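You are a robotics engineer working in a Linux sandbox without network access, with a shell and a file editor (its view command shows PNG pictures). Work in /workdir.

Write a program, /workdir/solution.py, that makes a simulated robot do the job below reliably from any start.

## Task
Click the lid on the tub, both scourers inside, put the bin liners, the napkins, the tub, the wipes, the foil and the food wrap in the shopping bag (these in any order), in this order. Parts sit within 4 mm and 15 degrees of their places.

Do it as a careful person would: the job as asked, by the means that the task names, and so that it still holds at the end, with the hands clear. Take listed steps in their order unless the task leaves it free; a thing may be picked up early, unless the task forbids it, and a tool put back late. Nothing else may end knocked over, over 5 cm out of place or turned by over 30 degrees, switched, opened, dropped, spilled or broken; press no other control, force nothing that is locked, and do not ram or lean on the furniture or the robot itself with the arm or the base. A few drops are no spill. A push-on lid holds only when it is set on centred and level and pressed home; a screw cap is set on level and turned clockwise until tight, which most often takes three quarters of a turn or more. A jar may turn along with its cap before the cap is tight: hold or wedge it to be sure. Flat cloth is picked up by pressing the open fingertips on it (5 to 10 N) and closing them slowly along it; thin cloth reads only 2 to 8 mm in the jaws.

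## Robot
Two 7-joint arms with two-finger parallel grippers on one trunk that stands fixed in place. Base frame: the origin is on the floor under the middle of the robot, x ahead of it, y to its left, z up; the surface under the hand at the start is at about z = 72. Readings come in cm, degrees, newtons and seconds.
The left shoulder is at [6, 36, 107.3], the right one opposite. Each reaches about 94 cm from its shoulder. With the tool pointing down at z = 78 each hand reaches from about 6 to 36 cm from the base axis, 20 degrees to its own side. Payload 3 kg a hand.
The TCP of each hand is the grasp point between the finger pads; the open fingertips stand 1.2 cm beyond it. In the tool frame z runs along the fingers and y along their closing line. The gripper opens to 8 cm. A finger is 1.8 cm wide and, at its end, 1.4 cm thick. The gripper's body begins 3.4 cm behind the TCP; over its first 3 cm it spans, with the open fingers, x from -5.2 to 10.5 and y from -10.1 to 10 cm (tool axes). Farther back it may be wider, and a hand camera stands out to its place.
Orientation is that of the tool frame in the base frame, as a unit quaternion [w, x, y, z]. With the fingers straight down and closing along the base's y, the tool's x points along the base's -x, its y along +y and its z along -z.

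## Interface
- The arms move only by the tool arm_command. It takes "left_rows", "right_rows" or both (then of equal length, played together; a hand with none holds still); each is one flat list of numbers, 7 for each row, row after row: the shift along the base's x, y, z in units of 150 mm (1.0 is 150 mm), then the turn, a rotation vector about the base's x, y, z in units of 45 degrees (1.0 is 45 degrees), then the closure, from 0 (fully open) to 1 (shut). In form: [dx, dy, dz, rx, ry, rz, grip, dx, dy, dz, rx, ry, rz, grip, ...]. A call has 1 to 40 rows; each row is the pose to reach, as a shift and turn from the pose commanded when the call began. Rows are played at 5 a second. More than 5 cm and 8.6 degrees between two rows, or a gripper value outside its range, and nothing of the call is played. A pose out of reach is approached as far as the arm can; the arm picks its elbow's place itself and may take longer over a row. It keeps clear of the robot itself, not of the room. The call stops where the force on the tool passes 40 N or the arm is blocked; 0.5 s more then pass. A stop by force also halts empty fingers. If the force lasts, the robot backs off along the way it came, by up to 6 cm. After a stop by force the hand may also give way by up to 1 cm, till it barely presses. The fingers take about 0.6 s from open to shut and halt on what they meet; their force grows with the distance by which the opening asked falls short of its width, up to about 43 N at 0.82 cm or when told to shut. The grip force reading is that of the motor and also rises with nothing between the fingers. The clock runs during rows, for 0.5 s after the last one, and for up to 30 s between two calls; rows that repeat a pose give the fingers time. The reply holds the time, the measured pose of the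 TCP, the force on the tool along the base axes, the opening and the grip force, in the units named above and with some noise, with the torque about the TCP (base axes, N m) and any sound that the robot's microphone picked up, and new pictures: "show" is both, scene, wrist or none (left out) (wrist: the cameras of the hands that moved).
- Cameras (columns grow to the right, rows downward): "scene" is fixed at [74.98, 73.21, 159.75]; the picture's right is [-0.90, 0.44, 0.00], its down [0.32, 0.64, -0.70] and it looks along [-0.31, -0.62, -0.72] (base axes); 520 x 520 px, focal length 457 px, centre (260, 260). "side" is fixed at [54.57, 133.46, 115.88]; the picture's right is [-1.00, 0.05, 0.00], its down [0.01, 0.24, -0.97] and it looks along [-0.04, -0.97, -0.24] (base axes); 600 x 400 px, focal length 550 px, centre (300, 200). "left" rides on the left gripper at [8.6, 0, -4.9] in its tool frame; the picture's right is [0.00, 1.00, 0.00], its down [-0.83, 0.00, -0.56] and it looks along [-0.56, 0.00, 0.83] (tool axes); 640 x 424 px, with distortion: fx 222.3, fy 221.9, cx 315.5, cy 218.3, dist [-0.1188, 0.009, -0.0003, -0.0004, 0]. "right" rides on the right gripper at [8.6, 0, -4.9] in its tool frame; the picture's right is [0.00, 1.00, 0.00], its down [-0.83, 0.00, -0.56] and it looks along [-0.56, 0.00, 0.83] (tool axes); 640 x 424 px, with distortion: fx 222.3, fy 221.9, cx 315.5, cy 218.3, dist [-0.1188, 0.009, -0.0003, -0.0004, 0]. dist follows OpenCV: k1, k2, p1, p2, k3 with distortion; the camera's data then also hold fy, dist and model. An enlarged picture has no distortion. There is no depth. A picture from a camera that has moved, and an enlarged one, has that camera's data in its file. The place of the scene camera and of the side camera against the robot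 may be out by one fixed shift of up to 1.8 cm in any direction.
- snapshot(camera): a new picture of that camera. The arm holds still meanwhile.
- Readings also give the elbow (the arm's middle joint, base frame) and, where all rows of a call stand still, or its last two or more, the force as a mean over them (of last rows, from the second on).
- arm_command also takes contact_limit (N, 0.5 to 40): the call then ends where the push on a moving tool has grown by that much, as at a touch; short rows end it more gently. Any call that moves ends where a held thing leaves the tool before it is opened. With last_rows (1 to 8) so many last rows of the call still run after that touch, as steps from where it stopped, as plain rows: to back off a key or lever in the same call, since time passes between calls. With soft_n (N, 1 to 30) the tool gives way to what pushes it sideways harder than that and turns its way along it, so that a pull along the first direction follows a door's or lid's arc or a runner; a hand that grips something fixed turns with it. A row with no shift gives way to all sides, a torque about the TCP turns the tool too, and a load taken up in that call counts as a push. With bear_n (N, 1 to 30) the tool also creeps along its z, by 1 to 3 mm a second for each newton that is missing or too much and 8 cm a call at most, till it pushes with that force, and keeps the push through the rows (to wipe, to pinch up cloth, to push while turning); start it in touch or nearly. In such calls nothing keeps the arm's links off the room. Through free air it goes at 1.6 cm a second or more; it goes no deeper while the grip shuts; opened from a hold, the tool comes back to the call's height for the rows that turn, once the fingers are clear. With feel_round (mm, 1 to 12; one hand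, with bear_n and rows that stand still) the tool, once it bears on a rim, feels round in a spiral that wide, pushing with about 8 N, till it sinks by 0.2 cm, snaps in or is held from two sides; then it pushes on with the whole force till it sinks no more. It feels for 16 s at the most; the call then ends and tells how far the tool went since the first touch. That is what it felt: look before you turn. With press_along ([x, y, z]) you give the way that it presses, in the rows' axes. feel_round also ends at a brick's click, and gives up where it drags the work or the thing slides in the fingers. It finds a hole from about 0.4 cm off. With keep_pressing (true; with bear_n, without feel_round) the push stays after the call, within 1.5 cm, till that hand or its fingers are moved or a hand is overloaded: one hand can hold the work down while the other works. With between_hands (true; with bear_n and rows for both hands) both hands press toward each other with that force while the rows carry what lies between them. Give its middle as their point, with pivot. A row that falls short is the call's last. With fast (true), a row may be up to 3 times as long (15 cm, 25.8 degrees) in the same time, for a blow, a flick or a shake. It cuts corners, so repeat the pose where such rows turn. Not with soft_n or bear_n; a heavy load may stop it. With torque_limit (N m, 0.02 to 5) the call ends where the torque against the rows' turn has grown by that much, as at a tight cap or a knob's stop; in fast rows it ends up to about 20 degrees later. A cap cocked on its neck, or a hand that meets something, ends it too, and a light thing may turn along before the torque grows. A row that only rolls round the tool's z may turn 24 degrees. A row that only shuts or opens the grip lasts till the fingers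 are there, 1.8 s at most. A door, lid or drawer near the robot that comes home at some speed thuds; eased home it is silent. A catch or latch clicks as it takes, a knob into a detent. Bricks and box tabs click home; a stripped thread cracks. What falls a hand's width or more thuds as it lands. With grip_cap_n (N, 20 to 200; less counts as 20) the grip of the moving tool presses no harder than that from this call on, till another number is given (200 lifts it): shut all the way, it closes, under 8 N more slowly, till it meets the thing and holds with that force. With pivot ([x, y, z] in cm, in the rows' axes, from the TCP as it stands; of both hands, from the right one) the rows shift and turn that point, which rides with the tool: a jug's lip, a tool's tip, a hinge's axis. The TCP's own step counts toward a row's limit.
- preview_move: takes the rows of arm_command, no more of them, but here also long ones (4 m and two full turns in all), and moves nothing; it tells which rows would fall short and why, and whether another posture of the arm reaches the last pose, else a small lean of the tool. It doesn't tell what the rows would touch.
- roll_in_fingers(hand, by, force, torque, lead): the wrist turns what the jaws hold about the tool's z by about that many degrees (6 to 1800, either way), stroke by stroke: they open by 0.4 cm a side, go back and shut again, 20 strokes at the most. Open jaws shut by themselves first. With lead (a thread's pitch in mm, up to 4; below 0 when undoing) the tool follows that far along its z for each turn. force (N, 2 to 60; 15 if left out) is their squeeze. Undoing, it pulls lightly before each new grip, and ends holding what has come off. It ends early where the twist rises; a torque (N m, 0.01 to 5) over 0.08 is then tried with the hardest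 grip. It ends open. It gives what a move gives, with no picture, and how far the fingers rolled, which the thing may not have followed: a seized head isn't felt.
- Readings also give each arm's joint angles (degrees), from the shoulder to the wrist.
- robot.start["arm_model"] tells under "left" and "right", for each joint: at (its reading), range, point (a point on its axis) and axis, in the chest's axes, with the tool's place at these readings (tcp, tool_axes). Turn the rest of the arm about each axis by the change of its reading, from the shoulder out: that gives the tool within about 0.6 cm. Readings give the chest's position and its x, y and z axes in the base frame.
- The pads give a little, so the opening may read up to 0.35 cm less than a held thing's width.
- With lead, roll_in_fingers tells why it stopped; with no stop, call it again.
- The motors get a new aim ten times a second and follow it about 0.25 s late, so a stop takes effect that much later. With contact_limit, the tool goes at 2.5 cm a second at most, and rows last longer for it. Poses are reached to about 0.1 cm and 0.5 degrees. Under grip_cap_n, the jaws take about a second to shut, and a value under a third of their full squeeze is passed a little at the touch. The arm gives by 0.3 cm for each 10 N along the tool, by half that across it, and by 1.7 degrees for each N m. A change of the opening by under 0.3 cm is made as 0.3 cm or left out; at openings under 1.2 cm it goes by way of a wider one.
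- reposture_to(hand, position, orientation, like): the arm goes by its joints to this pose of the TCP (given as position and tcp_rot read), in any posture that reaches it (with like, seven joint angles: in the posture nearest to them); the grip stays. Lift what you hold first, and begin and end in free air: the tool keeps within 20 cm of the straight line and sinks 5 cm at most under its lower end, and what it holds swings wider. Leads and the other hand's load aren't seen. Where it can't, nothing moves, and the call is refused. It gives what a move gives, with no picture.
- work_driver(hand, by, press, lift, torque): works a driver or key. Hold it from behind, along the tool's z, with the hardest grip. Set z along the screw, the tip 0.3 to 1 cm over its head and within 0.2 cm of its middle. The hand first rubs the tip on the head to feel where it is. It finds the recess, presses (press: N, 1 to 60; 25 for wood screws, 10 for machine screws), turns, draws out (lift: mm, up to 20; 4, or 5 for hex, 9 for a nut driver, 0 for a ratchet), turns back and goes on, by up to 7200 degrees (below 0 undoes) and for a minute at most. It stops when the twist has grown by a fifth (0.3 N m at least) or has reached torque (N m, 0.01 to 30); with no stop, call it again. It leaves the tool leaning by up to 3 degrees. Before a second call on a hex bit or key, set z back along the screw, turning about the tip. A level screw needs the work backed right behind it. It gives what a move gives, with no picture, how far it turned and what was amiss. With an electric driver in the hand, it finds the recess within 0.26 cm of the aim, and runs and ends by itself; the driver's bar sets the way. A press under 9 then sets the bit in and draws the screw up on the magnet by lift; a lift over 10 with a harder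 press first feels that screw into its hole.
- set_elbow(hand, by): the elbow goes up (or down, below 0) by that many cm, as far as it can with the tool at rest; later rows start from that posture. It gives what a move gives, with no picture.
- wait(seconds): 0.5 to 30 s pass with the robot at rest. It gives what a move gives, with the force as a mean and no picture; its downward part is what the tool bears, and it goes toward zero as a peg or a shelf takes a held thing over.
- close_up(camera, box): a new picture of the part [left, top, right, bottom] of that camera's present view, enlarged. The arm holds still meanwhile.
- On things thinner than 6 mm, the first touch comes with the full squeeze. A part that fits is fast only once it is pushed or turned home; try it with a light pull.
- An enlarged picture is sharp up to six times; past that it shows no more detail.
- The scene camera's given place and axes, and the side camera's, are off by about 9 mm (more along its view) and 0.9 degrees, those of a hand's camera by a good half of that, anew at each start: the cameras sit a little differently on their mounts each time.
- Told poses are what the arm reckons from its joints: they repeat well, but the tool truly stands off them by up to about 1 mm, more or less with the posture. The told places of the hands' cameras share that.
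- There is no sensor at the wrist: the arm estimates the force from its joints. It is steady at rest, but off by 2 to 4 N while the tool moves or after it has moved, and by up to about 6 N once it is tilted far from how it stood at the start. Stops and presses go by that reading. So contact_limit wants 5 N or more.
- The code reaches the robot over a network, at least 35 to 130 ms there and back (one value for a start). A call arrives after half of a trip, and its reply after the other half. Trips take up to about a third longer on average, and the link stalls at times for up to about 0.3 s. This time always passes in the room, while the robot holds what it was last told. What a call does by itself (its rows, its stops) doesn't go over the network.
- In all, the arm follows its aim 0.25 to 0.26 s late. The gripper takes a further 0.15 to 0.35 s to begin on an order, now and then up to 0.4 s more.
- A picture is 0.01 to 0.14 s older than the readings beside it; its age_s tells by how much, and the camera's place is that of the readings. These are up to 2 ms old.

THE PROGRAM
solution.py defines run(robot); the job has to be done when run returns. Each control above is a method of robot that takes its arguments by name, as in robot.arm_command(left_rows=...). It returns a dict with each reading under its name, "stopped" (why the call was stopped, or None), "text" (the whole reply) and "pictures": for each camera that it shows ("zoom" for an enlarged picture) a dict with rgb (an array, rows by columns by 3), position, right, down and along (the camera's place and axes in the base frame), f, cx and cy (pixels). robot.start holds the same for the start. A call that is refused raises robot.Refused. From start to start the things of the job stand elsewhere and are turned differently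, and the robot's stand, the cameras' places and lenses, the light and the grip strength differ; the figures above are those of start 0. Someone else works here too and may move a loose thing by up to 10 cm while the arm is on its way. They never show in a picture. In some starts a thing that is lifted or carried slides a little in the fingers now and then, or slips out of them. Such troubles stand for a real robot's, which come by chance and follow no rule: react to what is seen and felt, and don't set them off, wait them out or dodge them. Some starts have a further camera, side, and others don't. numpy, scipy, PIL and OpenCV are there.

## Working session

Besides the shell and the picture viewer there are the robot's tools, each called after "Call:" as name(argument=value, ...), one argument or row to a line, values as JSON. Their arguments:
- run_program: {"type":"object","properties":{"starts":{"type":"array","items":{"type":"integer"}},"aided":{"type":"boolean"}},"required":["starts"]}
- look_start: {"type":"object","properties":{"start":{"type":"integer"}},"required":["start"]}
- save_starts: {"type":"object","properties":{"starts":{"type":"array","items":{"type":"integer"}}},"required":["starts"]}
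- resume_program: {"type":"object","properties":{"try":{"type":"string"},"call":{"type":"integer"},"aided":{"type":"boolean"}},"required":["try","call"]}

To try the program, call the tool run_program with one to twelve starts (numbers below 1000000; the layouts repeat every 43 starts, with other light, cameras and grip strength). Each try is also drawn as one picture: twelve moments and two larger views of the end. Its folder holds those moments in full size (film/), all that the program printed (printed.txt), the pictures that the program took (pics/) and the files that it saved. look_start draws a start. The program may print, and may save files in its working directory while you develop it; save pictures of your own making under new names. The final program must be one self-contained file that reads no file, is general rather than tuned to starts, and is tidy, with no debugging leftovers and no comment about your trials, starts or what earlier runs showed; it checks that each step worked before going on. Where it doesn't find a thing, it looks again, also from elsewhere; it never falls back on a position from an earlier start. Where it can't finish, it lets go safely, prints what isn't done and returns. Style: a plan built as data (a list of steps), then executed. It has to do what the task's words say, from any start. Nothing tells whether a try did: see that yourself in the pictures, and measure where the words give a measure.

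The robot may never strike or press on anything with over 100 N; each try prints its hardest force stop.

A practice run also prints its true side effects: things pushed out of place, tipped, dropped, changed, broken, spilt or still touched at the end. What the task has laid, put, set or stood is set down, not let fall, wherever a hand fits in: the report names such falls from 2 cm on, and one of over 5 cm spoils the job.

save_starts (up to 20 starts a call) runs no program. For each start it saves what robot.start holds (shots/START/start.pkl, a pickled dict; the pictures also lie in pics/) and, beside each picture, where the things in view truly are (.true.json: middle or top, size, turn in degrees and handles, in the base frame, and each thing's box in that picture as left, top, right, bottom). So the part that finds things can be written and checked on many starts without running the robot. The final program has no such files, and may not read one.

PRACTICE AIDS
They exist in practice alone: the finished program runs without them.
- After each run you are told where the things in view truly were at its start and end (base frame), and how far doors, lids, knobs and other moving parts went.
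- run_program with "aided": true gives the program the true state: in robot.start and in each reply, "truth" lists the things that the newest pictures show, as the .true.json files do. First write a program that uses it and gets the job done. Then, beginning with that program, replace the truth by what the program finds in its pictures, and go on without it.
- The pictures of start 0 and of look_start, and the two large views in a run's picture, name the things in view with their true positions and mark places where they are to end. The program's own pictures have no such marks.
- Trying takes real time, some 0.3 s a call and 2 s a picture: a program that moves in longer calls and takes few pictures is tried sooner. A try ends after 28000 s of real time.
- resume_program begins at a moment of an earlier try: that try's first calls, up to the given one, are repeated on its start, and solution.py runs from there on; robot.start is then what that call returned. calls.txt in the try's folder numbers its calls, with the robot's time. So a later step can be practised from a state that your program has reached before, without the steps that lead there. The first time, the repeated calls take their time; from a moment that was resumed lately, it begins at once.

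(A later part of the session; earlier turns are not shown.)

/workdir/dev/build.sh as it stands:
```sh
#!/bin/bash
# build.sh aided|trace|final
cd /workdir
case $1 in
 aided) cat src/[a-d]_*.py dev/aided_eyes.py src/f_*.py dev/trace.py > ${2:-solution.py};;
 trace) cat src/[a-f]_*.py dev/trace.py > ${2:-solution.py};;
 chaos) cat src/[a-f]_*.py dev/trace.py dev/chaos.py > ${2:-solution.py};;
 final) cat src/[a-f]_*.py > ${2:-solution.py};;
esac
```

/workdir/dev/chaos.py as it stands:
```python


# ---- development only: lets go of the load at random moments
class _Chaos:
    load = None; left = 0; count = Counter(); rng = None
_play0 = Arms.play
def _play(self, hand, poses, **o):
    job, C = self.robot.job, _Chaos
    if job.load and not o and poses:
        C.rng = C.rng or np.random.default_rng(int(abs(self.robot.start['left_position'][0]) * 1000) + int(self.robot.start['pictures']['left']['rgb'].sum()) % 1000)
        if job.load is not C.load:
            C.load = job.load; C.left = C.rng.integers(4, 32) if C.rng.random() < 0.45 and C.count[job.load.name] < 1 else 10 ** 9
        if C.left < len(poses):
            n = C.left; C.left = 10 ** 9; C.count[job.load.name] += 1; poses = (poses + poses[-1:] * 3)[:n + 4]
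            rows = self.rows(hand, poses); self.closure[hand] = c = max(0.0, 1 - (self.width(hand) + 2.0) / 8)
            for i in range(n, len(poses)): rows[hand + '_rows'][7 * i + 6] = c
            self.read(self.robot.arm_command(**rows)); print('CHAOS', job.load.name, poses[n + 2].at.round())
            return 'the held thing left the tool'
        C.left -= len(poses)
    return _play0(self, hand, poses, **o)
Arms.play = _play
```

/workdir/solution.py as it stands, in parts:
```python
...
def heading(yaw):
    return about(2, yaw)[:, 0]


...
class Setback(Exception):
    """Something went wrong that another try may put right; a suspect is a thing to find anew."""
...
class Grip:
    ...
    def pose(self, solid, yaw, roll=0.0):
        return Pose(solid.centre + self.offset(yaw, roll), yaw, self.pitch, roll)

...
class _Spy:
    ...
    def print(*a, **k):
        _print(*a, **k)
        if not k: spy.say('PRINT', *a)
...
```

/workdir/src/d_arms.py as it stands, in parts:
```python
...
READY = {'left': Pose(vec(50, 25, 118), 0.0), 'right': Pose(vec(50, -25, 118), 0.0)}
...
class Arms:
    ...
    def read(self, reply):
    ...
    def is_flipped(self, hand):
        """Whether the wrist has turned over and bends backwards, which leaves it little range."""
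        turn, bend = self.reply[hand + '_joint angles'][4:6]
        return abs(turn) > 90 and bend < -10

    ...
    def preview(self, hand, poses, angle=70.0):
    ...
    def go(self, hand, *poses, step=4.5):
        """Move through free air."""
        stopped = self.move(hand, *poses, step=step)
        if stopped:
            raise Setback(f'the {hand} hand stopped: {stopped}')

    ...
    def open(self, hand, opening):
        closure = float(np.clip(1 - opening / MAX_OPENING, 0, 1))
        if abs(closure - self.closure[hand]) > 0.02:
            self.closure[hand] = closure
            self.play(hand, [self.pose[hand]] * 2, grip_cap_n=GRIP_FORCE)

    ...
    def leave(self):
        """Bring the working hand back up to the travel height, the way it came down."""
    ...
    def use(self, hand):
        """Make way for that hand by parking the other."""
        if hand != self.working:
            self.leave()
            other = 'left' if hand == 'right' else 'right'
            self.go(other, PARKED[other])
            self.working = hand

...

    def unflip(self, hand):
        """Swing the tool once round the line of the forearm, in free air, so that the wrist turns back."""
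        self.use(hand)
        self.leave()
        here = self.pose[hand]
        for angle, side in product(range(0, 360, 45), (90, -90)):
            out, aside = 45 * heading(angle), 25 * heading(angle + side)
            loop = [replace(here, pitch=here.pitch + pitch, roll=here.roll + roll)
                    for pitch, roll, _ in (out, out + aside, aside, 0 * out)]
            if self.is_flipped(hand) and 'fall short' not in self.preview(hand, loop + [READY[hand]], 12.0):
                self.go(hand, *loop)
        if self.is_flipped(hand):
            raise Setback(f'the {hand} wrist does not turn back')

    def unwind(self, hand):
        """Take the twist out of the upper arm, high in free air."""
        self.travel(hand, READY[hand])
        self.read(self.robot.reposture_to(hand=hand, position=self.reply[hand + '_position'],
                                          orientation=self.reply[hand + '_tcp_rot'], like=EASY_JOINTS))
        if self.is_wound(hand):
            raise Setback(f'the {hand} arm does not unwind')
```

```bash
cd /workdir; python3 - <<'EOF'
p='src/d_arms.py'
s=open(p).read()
a=s.index("    def unflip(self, hand):")
b=s.index("    def unwind(self, hand):")
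s=s[:a]+'''    def unflip(self, hand):
        """Swing the tool round the line of the forearm, in free air, till the wrist has turned back."""
        self.use(hand)
        self.leave()
        here = self.pose[hand]
        for _, angle, side in product(range(3), range(0, 360, 45), (90, -90)):
            out, aside = 45 * heading(angle), 25 * heading(angle + side)
            loop = [replace(here, pitch=here.pitch + pitch, roll=here.roll + roll)
                    for pitch, roll, _ in (out, out + aside, aside, 0 * out)]
            if 'fall short' not in self.preview(hand, loop + [READY[hand]], 12.0):
                self.go(hand, *loop)
            if not self.is_flipped(hand):
                return
        raise Setback(f'the {hand} wrist does not turn back')

'''+s[b:]
open(p,'w').write(s)
EOF
dev/build.sh trace; python3 -c "import ast;ast.parse(open('solution.py').read())"; cat dev/trace.py; python3 -m pyflakes solution.py 2>&1 | head
```

```text
# ---- development only: log of calls, pictures and beliefs
import pickle as _pickle, time as _time
class _Spy:
    def __init__(s, robot):
        s._r = robot; s.start = robot.start; s.Refused = robot.Refused; s.n = 0; s.shots = []; s.log = open('log.txt', 'w'); s.t = 0; s.job = None
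    def __getattr__(s, name):
        f = getattr(s._r, name)
        def call(**k):
            s.n += 1
            try: r = f(**k)
            except s.Refused as e:
                s.say('REFUSED', name, e); raise
            s.t = r.get('time', s.t)
            if name == 'arm_command':
                h = 'left' if 'left_rows' in k else 'right'
                extra = [x[:160] for x in r['text'].split('\n') if not x.startswith(('left_', 'right_', 'time', 'chest', 'truth', 'stops so', 'left joints', 'right joints')) and 'joints allow' not in x]
                s.say(h[0], len(k[h + '_rows']) // 7, r[h + '_position'], 'F', r[h + '_contact_force'], 'w', r[h + '_grip_width'], 'ff', r[h + '_finger_force'], 'q', [round(x) for x in r[h + '_joint angles']], {a: b for a, b in k.items() if 'rows' not in a and 'cap' not in a} or '', *extra)
            elif name == 'reposture_to':
                s.say('REPOSTURE', k['hand'], r[k['hand'] + '_joint angles'], r['stopped'])
            elif name == 'preview_move':
                if 'fall short' in r['text']: s.say('preview', r['text'][:300].replace('\n', ' | '))
            elif name in ('snapshot', 'close_up'):
                j = s.job; h = k['camera']
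                s.shots.append(dict(n=s.n, t=s.t, hand=h, truth=r.get('truth'), step=s.step, pose=dict(vars(j.arms.pose[h])), width=j.arms.width(h),
                    load=j.load and (j.load.name, dict(vars(j.load.grip))), seated=dict(j.world.seated), packed={n: dict(vars(j.world.from_bag(x))) for n, x in j.world.packed.items()},
                    loose={n: dict(vars(x)) for n, x in j.world.loose.items()}, bag=j.world.bag and dict(vars(j.world.bag)), cam={a: b for a, b in list(r['pictures'].values())[0].items() if a != 'rgb'}))
            return r
        return call
    def say(s, *a):
        print(f'#{s.n} t={s.t}', *a, file=s.log, flush=True)
_run, _attempt, _print, _observe = run, Job.attempt, print, Eyes.observe
def _attempt2(self, action, *arguments):
    spy = self.arms.robot; spy.job = self; spy.step = action.__name__ + ' ' + str(list(arguments)); spy.say('=====', spy.step)
    return _attempt(self, action, *arguments)
Job.attempt = _attempt2
def _observe2(self, hand, load=None, picture=None):
    w = self.world; state = lambda: {**w.loose, **{'@' + n: x for n, x in w.packed.items()}, 'bag': w.bag, 'table': w.table}
    before = state(); dr = w.drooping; t = _time.process_time(); r = _observe(self, hand, load, picture); spy = self.robot; out = []
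    truth = (spy.shots[-1]['truth'] if not picture else None) or []
    for n, x in state().items():
        if x is before.get(n) or (x and before.get(n) and np.linalg.norm(x.centre - before[n].centre) < .05 and x.doubt == before[n].doubt): continue
        if n[0] == '@': x = w.from_bag(x)
        key = {'lid': 'tub lid', 'closed tub': 'tub', 'first scourer': 'steel scourer', 'second scourer': 'steel scourer', 'bag': 'shopping bag'}.get(n.strip('@'), n.strip('@'))
        e = min([np.linalg.norm((x.centre - q['centre'] + ([.7, 0, 0] if n == 'bag' else 0))[:2]) for q in truth if q['name'] == key], default=None)
        out.append(f"{n[:8]} " + ('LOST' if x.doubt == LOST else f"({x.centre[0]:.1f},{x.centre[1]:.1f},{x.yaw:.0f}) d{x.doubt:.2f}" + ('' if e is None else f" e{e:.2f}" + '!!' * bool(e > .5 + x.doubt))))
    spy.say(f'seen {_time.process_time() - t:.1f}s', '; '.join(out), dict(w.seated) if not w.covered and w.seated else '', f'droop {w.drooping}' if w.drooping != dr else '')
    if not picture:
        spy.shots[-1].update(mount=np.median(self.mountings[hand] or [np.zeros(4)], axis=0), table=w.table and dict(vars(w.table)), covered=w.covered); _pickle.dump(spy.shots, open('shots.pkl', 'wb'))
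    return r
Eyes.observe = _observe2
def _moved(self, hand, name):
    known = self.world.loose[name]; f = self.look(hand).track(name, known); s = self.robot.shots[-1]
    s.update(mount=np.median(self.mountings[hand] or [np.zeros(4)], axis=0), table=dict(vars(self.world.table)), covered=self.world.covered)
    d = np.linalg.norm(f.solid.centre - known.centre)
    self.robot.say('LASTLOOK', name, f'| merit {f.merit:.2f} seen {f.seen:.2f} doubt {f.solid.doubt:.2f} shift {d:.2f}')
    return f.merit < POOR_MATCH or f.is_sure and d > 0.9
Eyes.has_moved = _moved
def _wrap(cls, name, fmt):
    f = getattr(cls, name)
    def g(self, *a, **k):
        t = _time.process_time(); r = f(self, *a, **k); self.arms.robot.say(name, f'{_time.process_time() - t:.1f}s', fmt(a, r)); return r
    setattr(cls, name, g)
def _p(p): return f'{p.at.round(1)} y{p.yaw:.0f} p{p.pitch:.0f} r{p.roll:.0f}'
def _w(w): return w and f'{w.hand} c{w.cost:.1f} {_p(w.end)} o{w.opening:.1f} {w.grip and round(w.grip.along, 2)} step{(w.hover.at - w.end.at)[:2].round(1)}'
_wrap(Planner, 'transfer', lambda a, r: f'{a[0]} {_w(r)}')
_wrap(Planner, 'placement', lambda a, r: f'{a[0]} {_w(r)}')
_wrap(Planner, 'shove', lambda a, r: f'{a[0]} {r and _w(r[0])} {r and r[1].round(1)}')
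_wrap(Planner, 'free_spots', lambda a, r: f'{a[0]} {a[2]} {len(r)}')
_wrap(Planner, 'handle_arc', lambda a, r: r and f'{r[0]} {_p(r[1][1])} {_p(r[1][-2])}')
_wrap(Planner, 'viewpoint', lambda a, r: r and f'{r[0]} {_p(r[1])}')
def run(robot):
    global print
    spy = _Spy(robot)
    def print(*a, **k):
        _print(*a, **k)
        if not k: spy.say('PRINT', *a)
    _run(spy)
    _print('end', spy.t)
python3.13: No module named pyflakes
```

Call:
run_program(
  starts=[7,93,50,81],
  aided=true,
)

```text
start 7: the program ran to its end; ended at 473 s after 372 calls; force stops 0; side effects: none; picture: runs/103_start7/film.png
truly, at the start (base frame, cm): tub middle [39.6, 16.6, 73.0], turned 133.0 degrees; steel scourer middle [39.3, 40.6, 73.7], turned 142.0 degrees; steel scourer middle [51.7, 19.4, 73.7], turned -32.0 degrees; tub lid middle [64.1, 24.3, 73.4], turned -30.0 degrees; bin liners middle [70.2, 10.3, 74.6], turned 49.0 degrees; shopping bag middle [47.4, -9.0, 79.2]; napkins middle [72.4, -26.4, 74.1], turned 104.0 degrees; wipes middle [57.4, -50.0, 73.6], turned -111.0 degrees; foil middle [36.5, -38.9, 74.1], turned -92.0 degrees; food wrap middle [46.1, -40.9, 74.1], turned 2.0 degrees
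truly, at the end (base frame, cm): tub middle [48.8, -9.7, 81.1], turned -142.0 degrees; steel scourer middle [47.0, -11.5, 82.0], turned -176.0 degrees; steel scourer middle [50.8, -8.5, 82.2], turned 31.0 degrees; tub lid middle [48.9, -9.9, 82.8], turned 38.0 degrees; bin liners middle [43.7, -0.9, 74.6], turned -46.0 degrees; shopping bag middle [46.7, -9.0, 79.3]; napkins middle [50.5, -5.6, 78.3]; wipes middle [47.2, -13.6, 77.8]; foil middle [46.6, -7.8, 74.2], turned -137.0 degrees; food wrap middle [47.7, -15.9, 74.2], turned 130.0 degrees
Done.
end 472.8

start 93: the program ran to its end; ended at 463 s after 355 calls; force stops 0; side effects: none; picture: runs/103_start93/film.png
truly, at the start (base frame, cm): tub middle [39.6, 16.6, 73.0], turned 133.0 degrees; steel scourer middle [39.3, 40.7, 73.7], turned 142.0 degrees; steel scourer middle [51.7, 19.4, 73.7], turned -32.0 degrees; tub lid middle [64.1, 24.3, 73.4], turned -29.0 degrees; bin liners middle [70.2, 10.4, 74.6], turned 49.0 degrees; shopping bag middle [47.4, -9.0, 79.2]; napkins middle [72.4, -26.3, 74.1], turned 104.0 degrees; wipes middle [57.4, -50.0, 73.6], turned -111.0 degrees; foil middle [36.5, -38.8, 74.1], turned -92.0 degrees; food wrap middle [46.1, -40.9, 74.1], turned 2.0 degrees
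truly, at the end (base frame, cm): tub middle [48.9, -9.9, 81.1], turned -140.0 degrees; steel scourer middle [47.1, -11.7, 82.0], turned -175.0 degrees; steel scourer middle [50.8, -8.6, 82.2], turned 74.0 degrees; tub lid middle [49.0, -10.1, 82.8], turned 40.0 degrees; bin liners middle [43.6, -1.3, 74.6], turned -46.0 degrees; shopping bag middle [46.7, -9.0, 79.3]; napkins middle [50.8, -5.8, 78.3]; wipes middle [47.5, -14.0, 77.8]; foil middle [46.5, -8.0, 74.1], turned -139.0 degrees; food wrap middle [47.2, -16.5, 74.2], turned 128.0 degrees
Done.
end 462.6

start 50: the program ran to its end; ended at 510 s after 375 calls; force stops 0; side effects: none; picture: runs/103_start50/film.png
truly, at the start (base frame, cm): tub middle [39.6, 16.6, 73.0], turned 133.0 degrees; steel scourer middle [39.3, 40.6, 73.7], turned 142.0 degrees; steel scourer middle [51.7, 19.4, 73.7], turned -32.0 degrees; tub lid middle [64.1, 24.3, 73.4], turned -30.0 degrees; bin liners middle [70.2, 10.3, 74.6], turned 49.0 degrees; shopping bag middle [47.4, -9.0, 79.2]; napkins middle [72.4, -26.4, 74.1], turned 104.0 degrees; wipes middle [57.4, -50.0, 73.6], turned -111.0 degrees; foil middle [36.5, -38.9, 74.1], turned -92.0 degrees; food wrap middle [46.1, -40.9, 74.1], turned 2.0 degrees
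truly, at the end (base frame, cm): tub middle [46.1, -10.8, 81.0], turned 46.0 degrees; steel scourer middle [44.3, -12.8, 81.7], turned 67.0 degrees; steel scourer middle [47.7, -9.4, 82.2], turned -168.0 degrees; tub lid middle [46.0, -11.0, 82.7], turned -134.0 degrees; bin liners middle [43.8, -0.8, 74.6], turned -47.0 degrees; shopping bag middle [46.7, -9.0, 79.3]; napkins middle [50.3, -6.6, 78.3]; wipes middle [47.5, -14.5, 77.8]; foil middle [46.8, -8.2, 74.1], turned -140.0 degrees; food wrap middle [47.0, -16.1, 74.2], turned 129.0 degrees
Setback: the foil slipped out
Done.
end 509.6

start 81: the program ran to its end; ended at 529 s after 399 calls; force stops 0; side effects: none; picture: runs/103_start81/film.png
truly, at the start (base frame, cm): tub middle [43.1, 12.1, 73.0], turned 23.0 degrees; steel scourer middle [57.8, 3.0, 73.7], turned 45.0 degrees; steel scourer middle [30.3, 13.7, 73.7], turned -59.0 degrees; tub lid middle [56.5, 27.0, 73.4], turned 38.0 degrees; bin liners middle [77.0, 5.7, 74.6], turned -172.0 degrees; shopping bag middle [42.4, -14.0, 79.2]; napkins middle [71.2, -36.4, 74.1], turned 43.0 degrees; wipes middle [53.4, -60.5, 73.6], turned 73.0 degrees; foil middle [29.8, -49.8, 74.1], turned -93.0 degrees; food wrap middle [43.1, -44.5, 74.1], turned -146.0 degrees
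truly, at the end (base frame, cm): tub middle [44.0, -14.9, 81.0], turned -141.0 degrees; steel scourer middle [45.9, -13.6, 82.1], turned -151.0 degrees; steel scourer middle [42.2, -16.7, 81.9], turned 96.0 degrees; tub lid middle [44.1, -15.1, 82.8], turned -141.0 degrees; bin liners middle [38.9, -6.1, 74.6], turned 134.0 degrees; shopping bag middle [41.7, -13.9, 79.3]; napkins middle [45.6, -10.5, 78.3]; wipes middle [42.6, -18.6, 77.8]; foil middle [42.0, -12.7, 74.1], turned 44.0 degrees; food wrap middle [42.7, -21.0, 74.2], turned -50.0 degrees
Done.
end 528.6
```

```bash
cd /workdir; dev/build.sh final; awk 'length>120{print FILENAME": "FNR}' solution.py; python3 - <<'EOF'
import ast,re
src=open('/workdir/solution.py').read()
t=ast.parse(src)
names=[]
for n in ast.walk(t):
    if isinstance(n,(ast.FunctionDef,ast.ClassDef)): names.append(n.name)
    if isinstance(n,(ast.Import,ast.ImportFrom)):
        names+= [(a.asname or a.name) for a in n.names]
for n in t.body:
    if isinstance(n,ast.Assign):
        for x in n.targets:
            for y in ast.walk(x):
                if isinstance(y,ast.Name): names.append(y.id)
for n in set(names):
    if len(re.findall(r'\b'+re.escape(n)+r'\b',src))<2: print('unused',n)
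# unused locals
for f in ast.walk(t):
    if isinstance(f,ast.FunctionDef):
        st={x.id for x in ast.walk(f) if isinstance(x,ast.Name) and isinstance(x.ctx,ast.Store)}
        ld={x.id for x in ast.walk(f) if isinstance(x,ast.Name) and isinstance(x.ctx,ast.Load)}
        args={a.arg for a in f.args.args}-{'self'}
        for u in (st|args)-ld-{'_'}: print('unused local',f.name,u)
EOF
grep -n "open(\|truth\|print(" solution.py | grep -v "arms.open\|self.open\|def open"; wc solution.py
```

```text
unused run
1963:            print(f'Fallen into the bag, where no hand gets at it: the {name}')
1969:            print(f'Set down in the bag, but not to be made out there: the {name}')
2015:            print(f'Setback: {setback}')
2065:    print('Not done: ' + '; '.join(step.title for step in undone) if undone else 'Done.')
 2065 11314 99032 solution.py
```

```bash
cd /workdir; cat src/e_eyes.py
```

```text
# --------------------------------------------------------------------------- seeing

# Hue, its tolerance and the least saturation of each product colour.
COLOURS = {'blue': (219, 14, 0.3), 'pale blue': (222, 22, 0.09), 'amber': (46, 7, 0.35), 'yellow': (56, 9, 0.25),
           'lime': (92, 22, 0.25), 'green': (146, 22, 0.16), 'teal': (192, 16, 0.13)}
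CAMERA_AXIS = unit(vec(-0.56, 0.0, 0.83))
STRONG_MATCH, GOOD_MATCH, POOR_MATCH = 0.78, 0.58, 0.4
SHAPE_SLACK = 0.3       # how far a real outline may stray from its model


def ramp(values, low, high):
    return np.clip((values - low) / (high - low), 0, 1)


def camera_roll(degrees):
    return Rotation.from_rotvec(degrees * CAMERA_AXIS, degrees=True).as_matrix()


class View:
    """One picture of a hand camera: its geometry, and maps of the cues that tell things apart.

    The mounting is how the camera sits off its told place: a shift in the tool's frame, and a roll.
    """

    def __init__(self, picture, pose, mounting=(0.0, 0.0, 0.0, 0.0)):
        self.pose = pose
        turn = pose.axes @ camera_roll(mounting[3]) @ pose.axes.T
        self.eye = picture['position'] + pose.axes @ mounting[:3]
        self.axes = np.array([picture['right'], picture['down'], picture['along']]) @ turn.T
        self.lens = np.array([[picture['f'], 0, picture['cx']], [0, picture['fy'], picture['cy']], [0, 0, 1]])
        self.distortion = np.asarray(picture['dist'], float)
        rgb = cv2.GaussianBlur(picture['rgb'].astype(np.float32), (0, 0), 0.8) + 4
        sample = rgb[:2 * len(rgb) // 3:4, ::4].reshape(-1, 3)
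        sample = sample[sample.sum(1) >= np.percentile(sample.sum(1), 40)]
        cast = np.median(sample / sample.mean(1, keepdims=True), axis=0)
        self.rgb = rgb / (cast * np.median(sample.mean(1)))
        self.hsv = cv2.cvtColor(self.rgb, cv2.COLOR_RGB2HSV)
        self.light = np.log(self.rgb.mean(2))
        self.cues = {'dark': -self.light, **dict.fromkeys(('light', 'edge', 'crease'), 3 * self.light)}

    def cue(self, name):
        if name not in self.cues:
            hue, saturation = self.hsv[..., 0], self.hsv[..., 1]
            if name == 'black':
                cue = ramp(-self.light, 0.5, 1.3) * (1 - ramp(saturation, 0.15, 0.3))
            elif name == 'steel':
                grain = np.abs(self.light - cv2.GaussianBlur(self.light, (0, 0), 2.0))
                grain = cv2.morphologyEx(grain, cv2.MORPH_CLOSE, np.ones((3, 3)))
                cue = ramp(cv2.medianBlur(grain, 5), 0.02, 0.08) * (1 - ramp(saturation, 0.15, 0.3))
            else:
                middle, tolerance, least = COLOURS[name]
                off = np.abs(nearest_turn(hue - middle, 0))
                cue = (1 - ramp(off, 0.6 * tolerance, 1.4 * tolerance)) * ramp(saturation, 0.4 * least, 1.6 * least)
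            self.cues[name] = cue.astype(np.float32)
        return self.cues[name]

    def sample(self, cue, pixels):
        return cv2.remap(self.cue(cue), pixels.astype(np.float32), None, cv2.INTER_LINEAR,
                         borderMode=cv2.BORDER_REPLICATE)

    def project(self, points):
        ahead = (points - self.eye) @ self.axes.T
        flat = ahead[:, :2] / np.maximum(ahead[:, 2:], 0.1)
        spread = (flat ** 2).sum(1, keepdims=True)
        flat = flat * (1 + self.distortion[0] * spread + self.distortion[1] * spread ** 2)
        return flat * self.lens.diagonal()[:2] + self.lens[:2, 2]

    def on_level(self, pixels, z):
        """Where the rays through the pixels meet that height; far off for those that do not."""
        flat = cv2.undistortPoints(np.reshape(pixels, (-1, 1, 2)).astype(float), self.lens, self.distortion)[:, 0]
        rays = np.column_stack([flat, np.ones(len(flat))]) @ self.axes
        return self.eye + rays * (z - self.eye[2]) / np.minimum(rays[:, 2:], -0.01)

    def in_frame(self, pixels):
        return ((pixels > 3) & (pixels < np.subtract(self.light.shape[::-1], 4))).all(1)

    def outline(self, corners, number):
        """Points along the outline of a convex shape as this camera sees it, and their tangents."""
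        rays = corners - self.eye
        ahead = unit((rays / np.linalg.norm(rays, axis=1, keepdims=True)).mean(0))
        right = unit(np.cross(self.axes[1], ahead))
        flat = rays @ np.transpose([right, np.cross(ahead, right)]) / np.maximum(rays @ ahead, 0.01)[:, None]
        ring = corners[cv2.convexHull(flat.astype(np.float32), returnPoints=False)[:, 0]]
        sides = np.roll(ring, -1, axis=0) - ring
        lengths = np.linalg.norm(sides, axis=1)
        along = (np.arange(number) + 0.5) * lengths.sum() / number
        side = np.searchsorted(lengths.cumsum(), along)
        tangents = sides[side] / lengths[side, None]
        return ring[side] + tangents * (along - (lengths.cumsum() - lengths)[side])[:, None], tangents

    def steps(self, cue, pixels, normals, offsets):
        """How well the cue steps down going outwards, at half-pixel offsets along each normal."""
        def beside(by):
            return self.sample(cue, pixels[:, None] + (offsets + by)[:, None] * normals[:, None])

        step = beside(-1.5) - beside(1.5)
        if cue == 'crease':
            step = np.minimum(beside(-3.5), beside(3.5) + 0.1) - beside(0.0)
        step = np.abs(step) if cue == 'edge' else np.maximum(step, 0)
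        return 1.3 * step / (step + 0.35)


@dataclass
class Match:
    values: np.ndarray = None
    score: float = 0.0      # how much of the outlines in sight the picture bears out
    weakest: float = 0.0    # the score of the part that fits worst
    seen: float = 0.0       # how much is in sight of the part that is most hidden
    solid: Solid = None

    @property
    def merit(self):
        return (self.score + self.weakest) / 2 * min(1.0, 0.55 + 0.55 * self.seen)

    @property
    def is_sure(self):
        return self.merit > GOOD_MATCH and self.solid.doubt < UNCHECKED

    def merged(self, known, period=180):
        """The place that the match and what was known give together, unless the thing has moved."""
        if known is None:
            return self.solid
        solid = replace(self.solid, yaw=nearest_turn(self.solid.yaw, known.yaw, period))
        shift, turn = known.centre - solid.centre, known.yaw - solid.yaw
        moved = np.linalg.norm(shift) + np.radians(abs(turn)) * abs(solid.size[0] - solid.size[1]) / 2
        if moved > 2 * (solid.doubt + known.doubt):
            return solid
        share = 1 / (1 + (known.doubt / solid.doubt) ** 4)
        return replace(solid, centre=solid.centre + share * shift, yaw=solid.yaw + share * turn,
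                       doubt=min(solid.doubt, known.doubt), proof=max(solid.proof, known.proof))


@lru_cache(maxsize=None)
def lattice(dimensions):
    return np.array(sorted(product(range(-4, 5), repeat=dimensions), key=np.linalg.norm), float)


def match(view, parts, place, values, spans, in_sight, rounds=4):
    """Search ever more finely for the values that lay the parts' outlines on the picture.

    Each part is a cue and the corners of a convex shape; place(values) gives their turn and shift.
    """
    values, strides, found = np.array(values, float), np.array(spans, float) / 4, None
    start, trials = values, lattice(len(values))
    for _ in range(rounds):
        turn, shift = place(values)
        points, tangents = (np.vstack(rows) for rows in zip(*(view.outline(corners @ turn.T + shift, 60)
                                                              for _, corners in parts)))
        pixels = view.project(points)
        shown = view.in_frame(pixels) & in_sight(points)
        if shown.mean() < 0.15:
            return Match(values)
        points, pixels, part = points[shown], pixels[shown], np.flatnonzero(shown) // 60
        normals = (view.project(points + 0.01 * tangents[shown]) - pixels) @ [[0, -1], [1, 0]]
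        normals /= np.linalg.norm(normals, axis=1, keepdims=True) + 1e-9
        own = (points - shift) @ turn
        moves = np.array([5 * ((view.project(own @ moved.T + to) - pixels) * normals).sum(1)
                          for moved, to in map(place, values + np.diag(strides) / 5)])
        reach = int(min(8 * np.abs(moves).sum(0).max() + 2, 200))
        offsets = np.arange(-reach, reach + 1) / 2
        steps = np.vstack([view.steps(parts[i][0], pixels[part == i], normals[part == i], offsets)
                           for i in np.unique(part)])
        slack = max(1.5 * np.linalg.norm(moves, axis=0).mean(),
                    SHAPE_SLACK * view.lens[0, 0] / np.linalg.norm(points - view.eye, axis=1).mean())
        hill = -(np.arange(-int(2 * slack), int(2 * slack) + 1)[None] / (2 * slack)) ** 2
        steps = ndimage.grey_dilation(steps, structure=0.8 * hill, mode='nearest')
        index = np.clip(np.rint(2 * trials @ moves).astype(int) + reach, 0, 2 * reach)
        support = steps[np.arange(len(steps)), index]
        tried = values + trials * strides
        best = (support.mean(1) - 0.01 * (((tried - start) / spans) ** 2).sum(1)).argmax()
        values, support = tried[best], support[best]
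        scores = [support[part == i].mean() for i in np.unique(part) if (part == i).sum() >= 12]
        found = Match(values, support.mean(), min(scores, default=0.0), shown.reshape(-1, 60).mean(1).min())
        strides = strides / 2.6
    return found


def slab(length, width, heights, radius=0.0, shift=0.0):
    """Corners of a block with rounded upright edges."""
    arc = [radius * (heading(angle)[:2] - 1) + [length / 2, width / 2] for angle in (0, 30, 60, 90)]
    corners = [(shift + a * x, b * y, z) for (x, y), a, b, z in product(arc, (1, -1), (1, -1), heights)]
    return np.unique(corners, axis=0)


def drum(start, end, radius):
    return np.array([(x, *(radius * heading(angle)[:2])) for x in (start, end) for angle in range(0, 360, 15)])


def ball(radius, height):
    levels = np.linspace(-height / 2, height / 2, 9)
    return np.vstack([drum(z, z, np.sqrt(radius ** 2 - z ** 2))[::2, ::-1] for z in levels])


TUB = np.vstack([slab(10.6, 5.6, (-1.05, 0.45), 0.8), slab(10.1, 5.2, (1.05,), 0.8)])
SCOURER = [('steel', ball(2.25, 3.4)), ('edge', ball(1.9, 3.4))]
LINERS = np.vstack([drum(-4.2, 4.2, 2.2), drum(-3.9, 3.9, 2.5)])
NAPKINS = slab(10.7, 5.3, (-1.9, 1.9), 0.3)
# The outlines by which each thing is known, about its middle; the first is the one searched for.
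LOOKS = {
    'tub': [('blue', TUB)],
    'lid': [('amber', slab(4.9, 2.2, (1.45,)))],
    'closed tub': [('amber', slab(4.9, 2.2, (2.2,))), ('pale blue', TUB - 1.15 * UP)],
    'first scourer': SCOURER,
    'second scourer': SCOURER,
    'bin liners': [('black', LINERS), ('edge', LINERS)],
    'napkins': [('teal', NAPKINS), ('edge', NAPKINS)],
    'wipes': [('lime', np.vstack([slab(12.5, 5.7, (0.0,)), slab(8.8, 5.0, (-1.4, 1.4))]))],
    'foil': [('green', slab(4.9, 4.0, (2.1,), shift=8.25)), ('edge', slab(21.4, 4.2, (2.1,)))],
    'food wrap': [('yellow', drum(3.0, 10.3, 2.1)), ('edge', drum(-10.3, 10.3, 2.1))],
}
# A box that has fallen onto its side or its top shows a stripe along an upper edge instead of its mark.
OVERTURNED_LOOKS = {'foil': [('green', slab(21.4, 0.6, (1.5, 2.1)) + [0, 1.8, 0]), LOOKS['foil'][1]]}
BAG_LOOK = [('light', slab(19.9, 30.1, (-8.9,))), ('crease', slab(20.6, 30.8, (-8.9,)))]
HANDLE_LOOK = [('light', np.array([(-2.3 + 7.1 * x, 7.2 * y, 7.9 - 3.0 * x)
                                   for x, y, _ in map(heading, range(-90, 91, 15))]))]
TABLE_LOOK = [('light', slab(*TABLE.size[:2], (0.0,)))]
PADS = [('dark', np.array(list(product((0.87,), side * vec(4.0, 4.9), (-0.5, 0.94))))) for side in (1, -1)]


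def ways_up(name):
    """Whether the thing is looked for upright only, or also overturned."""
    return (False, True) if name in OVERTURNED_LOOKS else (False,)


def best_of(matches):
    return max(matches, key=lambda found: found.merit, default=Match())


class Sight:
    """What one picture shows of the world."""

    def __init__(self, view, world, opening, load):
        self.view, self.world = view, world
        self.hand = [Solid(vec(0, 0, -7.0), 0.0, vec(4.4, 20.4, 7.2))]
        self.hand += [Solid(vec(0, side * (opening / 2 + out), z), 0.0, vec(2.2, width, height))
                      for side in (1, -1) for out, width, z, height in ((0.7, 1.8, 0.1, 2.6), (1.8, 2.0, -2.3, 2.6))]
        self.held = [replace(load.grip.held(load.solid, view.pose), size=load.solid.size + 0.8)] if load else []

    def past_hand(self, points):
        pose = self.view.pose
        eye, points = ((part - pose.at) @ pose.axes for part in (self.view.eye, points))
        return ~np.any([box.hides(eye, points) for box in self.hand], axis=0)

    def past_bag(self, points):
        bag, eye = self.world.bag, self.view.eye
        if bag is None:
            return True
        if bag.distance(eye) < 0:
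            return bag.distance(points) < 0.2
        at_rim = points + (eye - points) * ((bag.top - points[:, 2]) / (eye[2] - points[:, 2]))[:, None]
        through_top = (np.abs(bag.inner(at_rim)[:, :2]) < bag.size[:2] / 2 - 0.7).all(1) & (eye[2] > bag.top)
        return np.where(bag.distance(points) < 0.2, through_top, ~bag.hides(eye, points, 0.3))

    def past_things(self, *ignored):
        """A test of which points nothing hides, but for the things named."""
        world = self.world
        solids = self.held + [solid for solid in world.others(*ignored) if solid.doubt < LOST]
        solids += [world.from_bag(solid) for name, solid in world.packed.items() if name not in ignored]

        def in_sight(points):
            shown = self.past_hand(points) & ('bag' in ignored or self.past_bag(points))
            for solid in solids:
                shown &= ~solid.hides(self.view.eye, points, -0.2)
            return shown
        return in_sight

    def fit(self, parts, solid, span, in_sight, rounds=4, turn=10.0, pivot=0.0):
        """Shift and turn a level solid, about a point along it, till its outlines match."""
        def place(values):
            return about(2, values[2]), vec(*values[:2], solid.centre[2]) - pivot * heading(values[2])

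        found = match(self.view, parts, place, [*solid.outer([pivot, 0, 0])[:2], solid.yaw], (span, span, turn),
                      in_sight, rounds)
        centre = place(found.values)[1]
        away = self.view.eye - centre
        doubt = (0.05 + 0.006 * (away @ away) / max(away[2], 1.0)) / max(found.seen, 0.1) ** 2
        found.solid = replace(solid, centre=centre, yaw=found.values[2], doubt=doubt, proof=found.merit)
        return found

    def best_fit(self, parts, guesses, span, in_sight, turn=10.0, pivot=0.0):
        rough = sorted((self.fit(parts, guess, span, in_sight, 1, turn, pivot) for guess in guesses),
                       key=lambda found: -found.merit)
        return best_of(self.fit(parts, found.solid, span / 2, in_sight, 4, turn, pivot) for found in rough[:4])

    def table(self):
        guesses = [TABLE.at(x, y, 0.0) for x in range(40, 91, 10) for y in range(-40, 41, 10)]
        return self.best_fit(TABLE_LOOK, guesses, 6.0, self.past_hand, turn=4.0)

    def bag(self):
        """Match the bag's floor, which shows from above the opening and keeps its shape."""
        known, eye, in_sight = self.world.bag, self.view.eye, self.past_things('bag')
        if eye[2] < TRAVEL_Z or known and (np.abs(known.inner(eye)[:2]) > known.size[:2] / 2 + 4).any():
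            return Match()
        found = self.fit(BAG_LOOK, known, 1.5, in_sight, turn=3.0) if known else Match()
        if found.merit < GOOD_MATCH:
            guesses = [BAG.at(*eye[:2] + (x, y), self.world.table.yaw + turn)
                       for x, y, turn in product(range(-12, 13, 4), range(-16, 17, 4), (0, 14, -14))]
            found = self.best_fit(BAG_LOOK, guesses, 2.6, in_sight, turn=8.0)
        if found.merit < GOOD_MATCH + 0.06:
            return Match()
        from_high = eye[2] > found.solid.top + 20 and found.seen > 0.85
        return replace(found, solid=replace(found.solid, doubt=0.3 if from_high else 0.9))

    def drooping_handles(self):
        """The handles whose bows lie over the opening; None unless seen from high above it."""
        def droops(bag):
            return self.fit(HANDLE_LOOK, bag, 1.2, lambda points: bag.inner(points)[:, 0] > -0.8, 2, 4.0).score > 0.78

        bag, eye = self.world.bag, self.view.eye
        if eye[2] < bag.top + 20 or (np.abs(bag.inner(eye)[:2]) > bag.size[:2] / 2 + 2).any():
            return None
        return [side for side, turn in ((1, 0), (-1, 180)) if droops(replace(bag, yaw=bag.yaw + turn))]

    def clear_view(self, name, on_wall=False):
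        ignored = ('tub', *SCOURERS) if name in SCOURERS else ('tub', name) if name == 'closed tub' else (name,)
        return self.past_things('bag', *ignored) if on_wall else self.past_things(*ignored)

    def would_show(self, name, solid):
        """Whether the thing could not be missed, were it there."""
        eye, points = self.view.eye, solid.surface()
        shown = self.view.in_frame(self.view.project(points)) & self.clear_view(name)(points)
        for handle in self.world.handles():
            shown &= ~handle.hides(eye, points) | (handle.distance(eye) < 0)
        away = eye - solid.centre
        return shown.mean() > 0.8 and away @ away < 65 * away[2]

    def track(self, name, solid, span=1.5):
        """Match the thing near where it should be."""
        in_sight = self.clear_view(name, name in self.world.loose and self.world.is_on_wall(solid))
        parts = OVERTURNED_LOOKS[name][1:] if solid.overturned else LOOKS[name]
        fits = [self.fit(parts, replace(solid, yaw=solid.yaw + flip), span, in_sight)
                for flip in range(0, KINDS[name].period, 180)]
        if name == 'closed tub' and fits[0].merit < STRONG_MATCH:
            # A loose lid may lie askew: its label and the tub are matched apart, and the jaws aim between them.
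            label, tub = (self.fit([part], solid, span, in_sight) for part in LOOKS[name])
            midway = tub.solid.shifted((label.solid.centre - tub.solid.centre) / 2)
            fits.append(replace(tub, weakest=min(label.score, tub.score), solid=midway))
        return best_of(fits)

    def search(self, name, bottom, is_possible, on_wall=False, overturned=False):
        """Match the thing, lying at that height, wherever its colour shows."""
        parts = (OVERTURNED_LOOKS if overturned else LOOKS)[name]
        cue, corners = parts[0]
        pivot, kind, in_sight = corners[:, 0].mean(), KINDS[name], self.clear_view(name, on_wall)
        mask = (self.view.cue(cue) > 0.5).astype(np.uint8)
        mask = mask if overturned else cv2.morphologyEx(mask, cv2.MORPH_OPEN, np.ones((3, 3)))
        pixels = 2 * np.argwhere(mask[::2, ::2])[:, ::-1]
        if len(pixels) < 4:
            return Match()
        spots = self.view.on_level(pixels, bottom + kind.size[2] / 2 + corners[:, 2].mean())
        spots = spots[(self.world.table.distance(spots * [1, 1, 0] + TABLE_Z * UP) < 0.5) & in_sight(spots)]
        _, cell, counts = np.unique(spots[:, :2] // 3.0, axis=0, return_inverse=True, return_counts=True)
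        yaws = (0,) if name in SCOURERS else range(0, kind.period, 20)
        shifts = (0.0, -5.5, 5.5) if overturned else (0.0, -2.8, 2.8) if name == 'bin liners' else (pivot,)
        guesses = []
        for index in np.argsort(-counts)[:24 if name in SCOURERS else 12]:
            middle = spots[cell.ravel() == index].mean(0)
            guesses += [replace(kind.at(*(middle - shift * heading(yaw))[:2], yaw, bottom), overturned=overturned)
                        for yaw, shift in product(yaws, shifts)]
        found = self.best_fit(parts, filter(is_possible, guesses), 2.4, in_sight, 12.0, pivot)
        if name == 'closed tub' and found.solid and found.merit < STRONG_MATCH:
            found = self.track(name, found.solid, 2.0)
        return found if found.solid and is_possible(found.solid) else Match()


class Eyes:
    """Keeps the world up to date from the hand cameras' pictures."""

    def __init__(self, robot, world, arms):
        self.robot, self.world, self.arms = robot, world, arms
        self.mountings = {hand: [] for hand in SHOULDERS}

    def calibrate(self, hand, picture):
        """Find how the camera sits on its mount from where the open finger pads show."""
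        view = View(picture, self.arms.pose[hand])

        def place(mounting):
            back, axes = camera_roll(-mounting[3]), view.pose.axes
            return axes @ back, view.pose.at + axes @ (CAMERA_AT - back @ (CAMERA_AT + mounting[:3]))

        def fit(guess, rounds):
            return match(view, PADS, place, guess, (0.7, 0.7, 1.0, 1.2), lambda points: True, rounds)

        rough = sorted((fit((0.8 * x, 0.8 * y, 1.3 * z, 0), 2) for x, y, z in product((-1, 0, 1), repeat=3)),
                       key=lambda found: -found.merit)
        found = best_of(fit(found.values, 5) for found in rough[:3])
        if found.score > 0.72:
            self.mountings[hand].append(found.values)

    def look(self, hand, load=None, picture=None):
        """The sight from that hand's camera."""
        opening = self.arms.width(hand)
        picture = picture or self.robot.snapshot(camera=hand)['pictures'][hand]
        if opening > MAX_OPENING - 0.1 and len(self.mountings[hand]) < 5:
            self.calibrate(hand, picture)
        view = View(picture, self.arms.pose[hand], np.median(self.mountings[hand] or [np.zeros(4)], axis=0))
        return Sight(view, self.world, opening, load)

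    def has_moved(self, hand, name):
        known = self.world.loose[name]
        found = self.look(hand).track(name, known)
        return found.merit < POOR_MATCH or found.is_sure and np.linalg.norm(found.solid.centre - known.centre) > 0.9

    def sees_lid_in_hand(self, hand):
        """Whether the lid's label shows between the fingers."""
        view = self.look(hand).view
        label = shell((-1.5, 1.5), (-1.0, 1.0), (-0.75, -0.75), 0.25) @ view.pose.axes.T + view.pose.at
        return view.sample('amber', view.project(label)[None]).mean() > 0.2

    def observe(self, hand, load=None, picture=None):
        """Learn from a picture of that hand's camera; returns where the camera was."""
        world, sight = self.world, self.look(hand, load, picture)
        if world.table is None:
            found = sight.table()
            world.table = found.solid if found.merit > GOOD_MATCH else None
        if world.table:
            self.update_bag(sight)
        if world.bag:
            self.update_things(sight, load and load.name)
        return sight.view.eye

    def update_bag(self, sight):
        world, found = self.world, sight.bag()
        if found.is_sure:
            world.bag = found.merged(world.bag)
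        if world.bag and world.drooping is None:
            world.drooping = sight.drooping_handles()

    def update_things(self, sight, held):
        world = self.world
        if world.is_lost('lid') and 'tub' in world.loose and len(world.seated) == len(SCOURERS):
            self.check_for_lid_on_tub(sight)
        names = [name for name in world.unbagged() if name != held]
        for name in sorted(names, key=lambda name: -KINDS[name].size[0]):
            if name not in SCOURERS:
                self.update_loose(sight, name)
        if world.is_lost('closed tub'):
            self.check_for_bare_tub(sight)
        self.update_scourers(sight, [name for name in SCOURERS if name != held])
        for name, solid in list(world.loose.items()):
            if world.knows(name) and solid.bottom < TABLE_Z + 0.1 and not self.has_room(name, solid, solid.proof):
                world.lose(name, solid)
        for name in list(world.packed):
            self.update_packed(sight, name)

    def has_room(self, name, solid, proof):
        """Whether the thing could lie there. One thing can pass for part of another, so the
        better proof counts; scourers, which print resembles, give way to all else."""
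        world, axis = self.world, solid.outer(np.outer((-0.5, 0, 0.5), (solid.size[0] - solid.size[1], 0, 0)))
        rivals = [other for other in world.others(name, *SCOURERS * (name not in SCOURERS))
                  if other.doubt < LOST and (name in SCOURERS or other.proof >= proof)]
        return (world.on_table(solid, -2.0) and all(other.distance(axis).min() > 0.8 for other in rivals)
                and (world.bag.distance(axis).min() > 0.8 or proof >= STRONG_MATCH and world.is_on_wall(solid)))

    def search_table(self, sight, name):
        def is_on_tub(solid):
            return world.loose['tub'].distance(solid.centre) < 2.0 and all(
                world.pocket(end).distance(solid.centre) > 1.0 for end in world.seated.values())

        def has_room(solid):
            return self.has_room(name, solid, min(solid.proof, STRONG_MATCH))

        world = self.world
        found = sight.search(name, TABLE_Z, has_room)
        if name in SCOURERS and world.knows('tub') and not world.knows(name) and not found.is_sure:
            found = sight.search(name, world.loose['tub'].top - 0.5, is_on_tub)
        if world.is_lost(name) and found.merit < STRONG_MATCH:
            found = best_of([found] + [sight.search(name, TABLE_Z, has_room, on_wall=True, overturned=overturned)
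                                       for overturned in ways_up(name)])
        return found

    def search_bag(self, sight, name):
        def has_room(solid):
            return world.is_in_bag(solid) and gap(solid.centre[None], others) > 0.5

        world = self.world
        if world.bag.distance(sight.view.eye * [1, 1, 0] + TABLE_Z * UP) > 2:
            return Match()
        others = [world.from_bag(solid) for other, solid in world.packed.items() if other != name]
        layers = [TABLE_Z + BAG_FLOOR, *{round(solid.top): solid.top for solid in others}.values()]
        return best_of(sight.search(name, bottom, has_room, overturned=overturned)
                       for bottom, overturned in product(layers, ways_up(name)))

    def update_loose(self, sight, name):
        world = self.world
        known = world.loose[name] if world.knows(name) else None
        found = sight.track(name, known) if known else Match()
        unproven = not known or known.proof < STRONG_MATCH
        if found.merit < STRONG_MATCH and (unproven or np.linalg.norm(sight.view.eye - known.centre) < 60):
            elsewhere = self.search_table(sight, name)
            if elsewhere.is_sure and elsewhere.merit > found.merit + 0.05 and (
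                    not known or elsewhere.merit > known.proof + 0.1
                    or np.linalg.norm(elsewhere.solid.centre - known.centre) < 12):
                found = elsewhere
        if found.is_sure:
            world.loose[name] = found.merged(known, KINDS[name].period)
        elif known and found.merit < POOR_MATCH and sight.would_show(name, known):
            world.loose[name] = replace(known, doubt=LOST)
        elif world.is_lost(name):
            found = self.search_bag(sight, name)
            if found.is_sure and found.seen > 0.85:
                world.loose[name] = found.solid

    def check_for_lid_on_tub(self, sight):
        tub = self.world.loose['tub']
        if sight.track('closed tub', KINDS['closed tub'].at(*tub.centre[:2], tub.yaw)).is_sure:
            self.world.cover()

    def check_for_bare_tub(self, sight):
        found = self.search_table(sight, 'tub')
        if found.is_sure and found.merit > STRONG_MATCH:
            self.world.uncover()
            self.world.loose['tub'] = found.solid
            self.update_loose(sight, 'lid')

    def update_scourers(self, sight, names):
        """Note which pockets of the open tub are filled, and follow the scourers that are in none."""
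        world = self.world
        for end in (1, -1) if world.knows('tub') else ():
            pocket = world.pocket(end)
            found = sight.track(SCOURERS[0], pocket, 1.2)
            doubt, off = found.solid.doubt, np.linalg.norm(found.solid.centre - pocket.centre)
            sitter = next((name for name in world.seated if world.seated[name] == end), None)
            missing = [name for name in names if name in world.loose
                       and (not world.knows(name) or pocket.distance(world.loose[name].centre) < 0)]
            if sitter and doubt < 0.25 and (found.merit < 0.47 or found.merit > 0.7 and off > 1.0):
                del world.seated[sitter]
                world.lose(sitter, pocket)
            elif missing and not sitter and doubt < 0.3 and found.merit > 0.5 and off < 0.4 + 2 * doubt:
                del world.loose[missing[0]]
                world.seated[missing[0]] = end
        for name in names:
            if name not in world.seated:
                self.update_loose(sight, name)

    def update_packed(self, sight, name):
        world = self.world
        known = world.from_bag(world.packed[name])
        found = sight.track(name, known, 2.0)
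        if not found.is_sure and known.doubt >= UNCHECKED:
            found = self.search_bag(sight, name)
        if found.is_sure:
            world.pack(name, found.merged(known))
```

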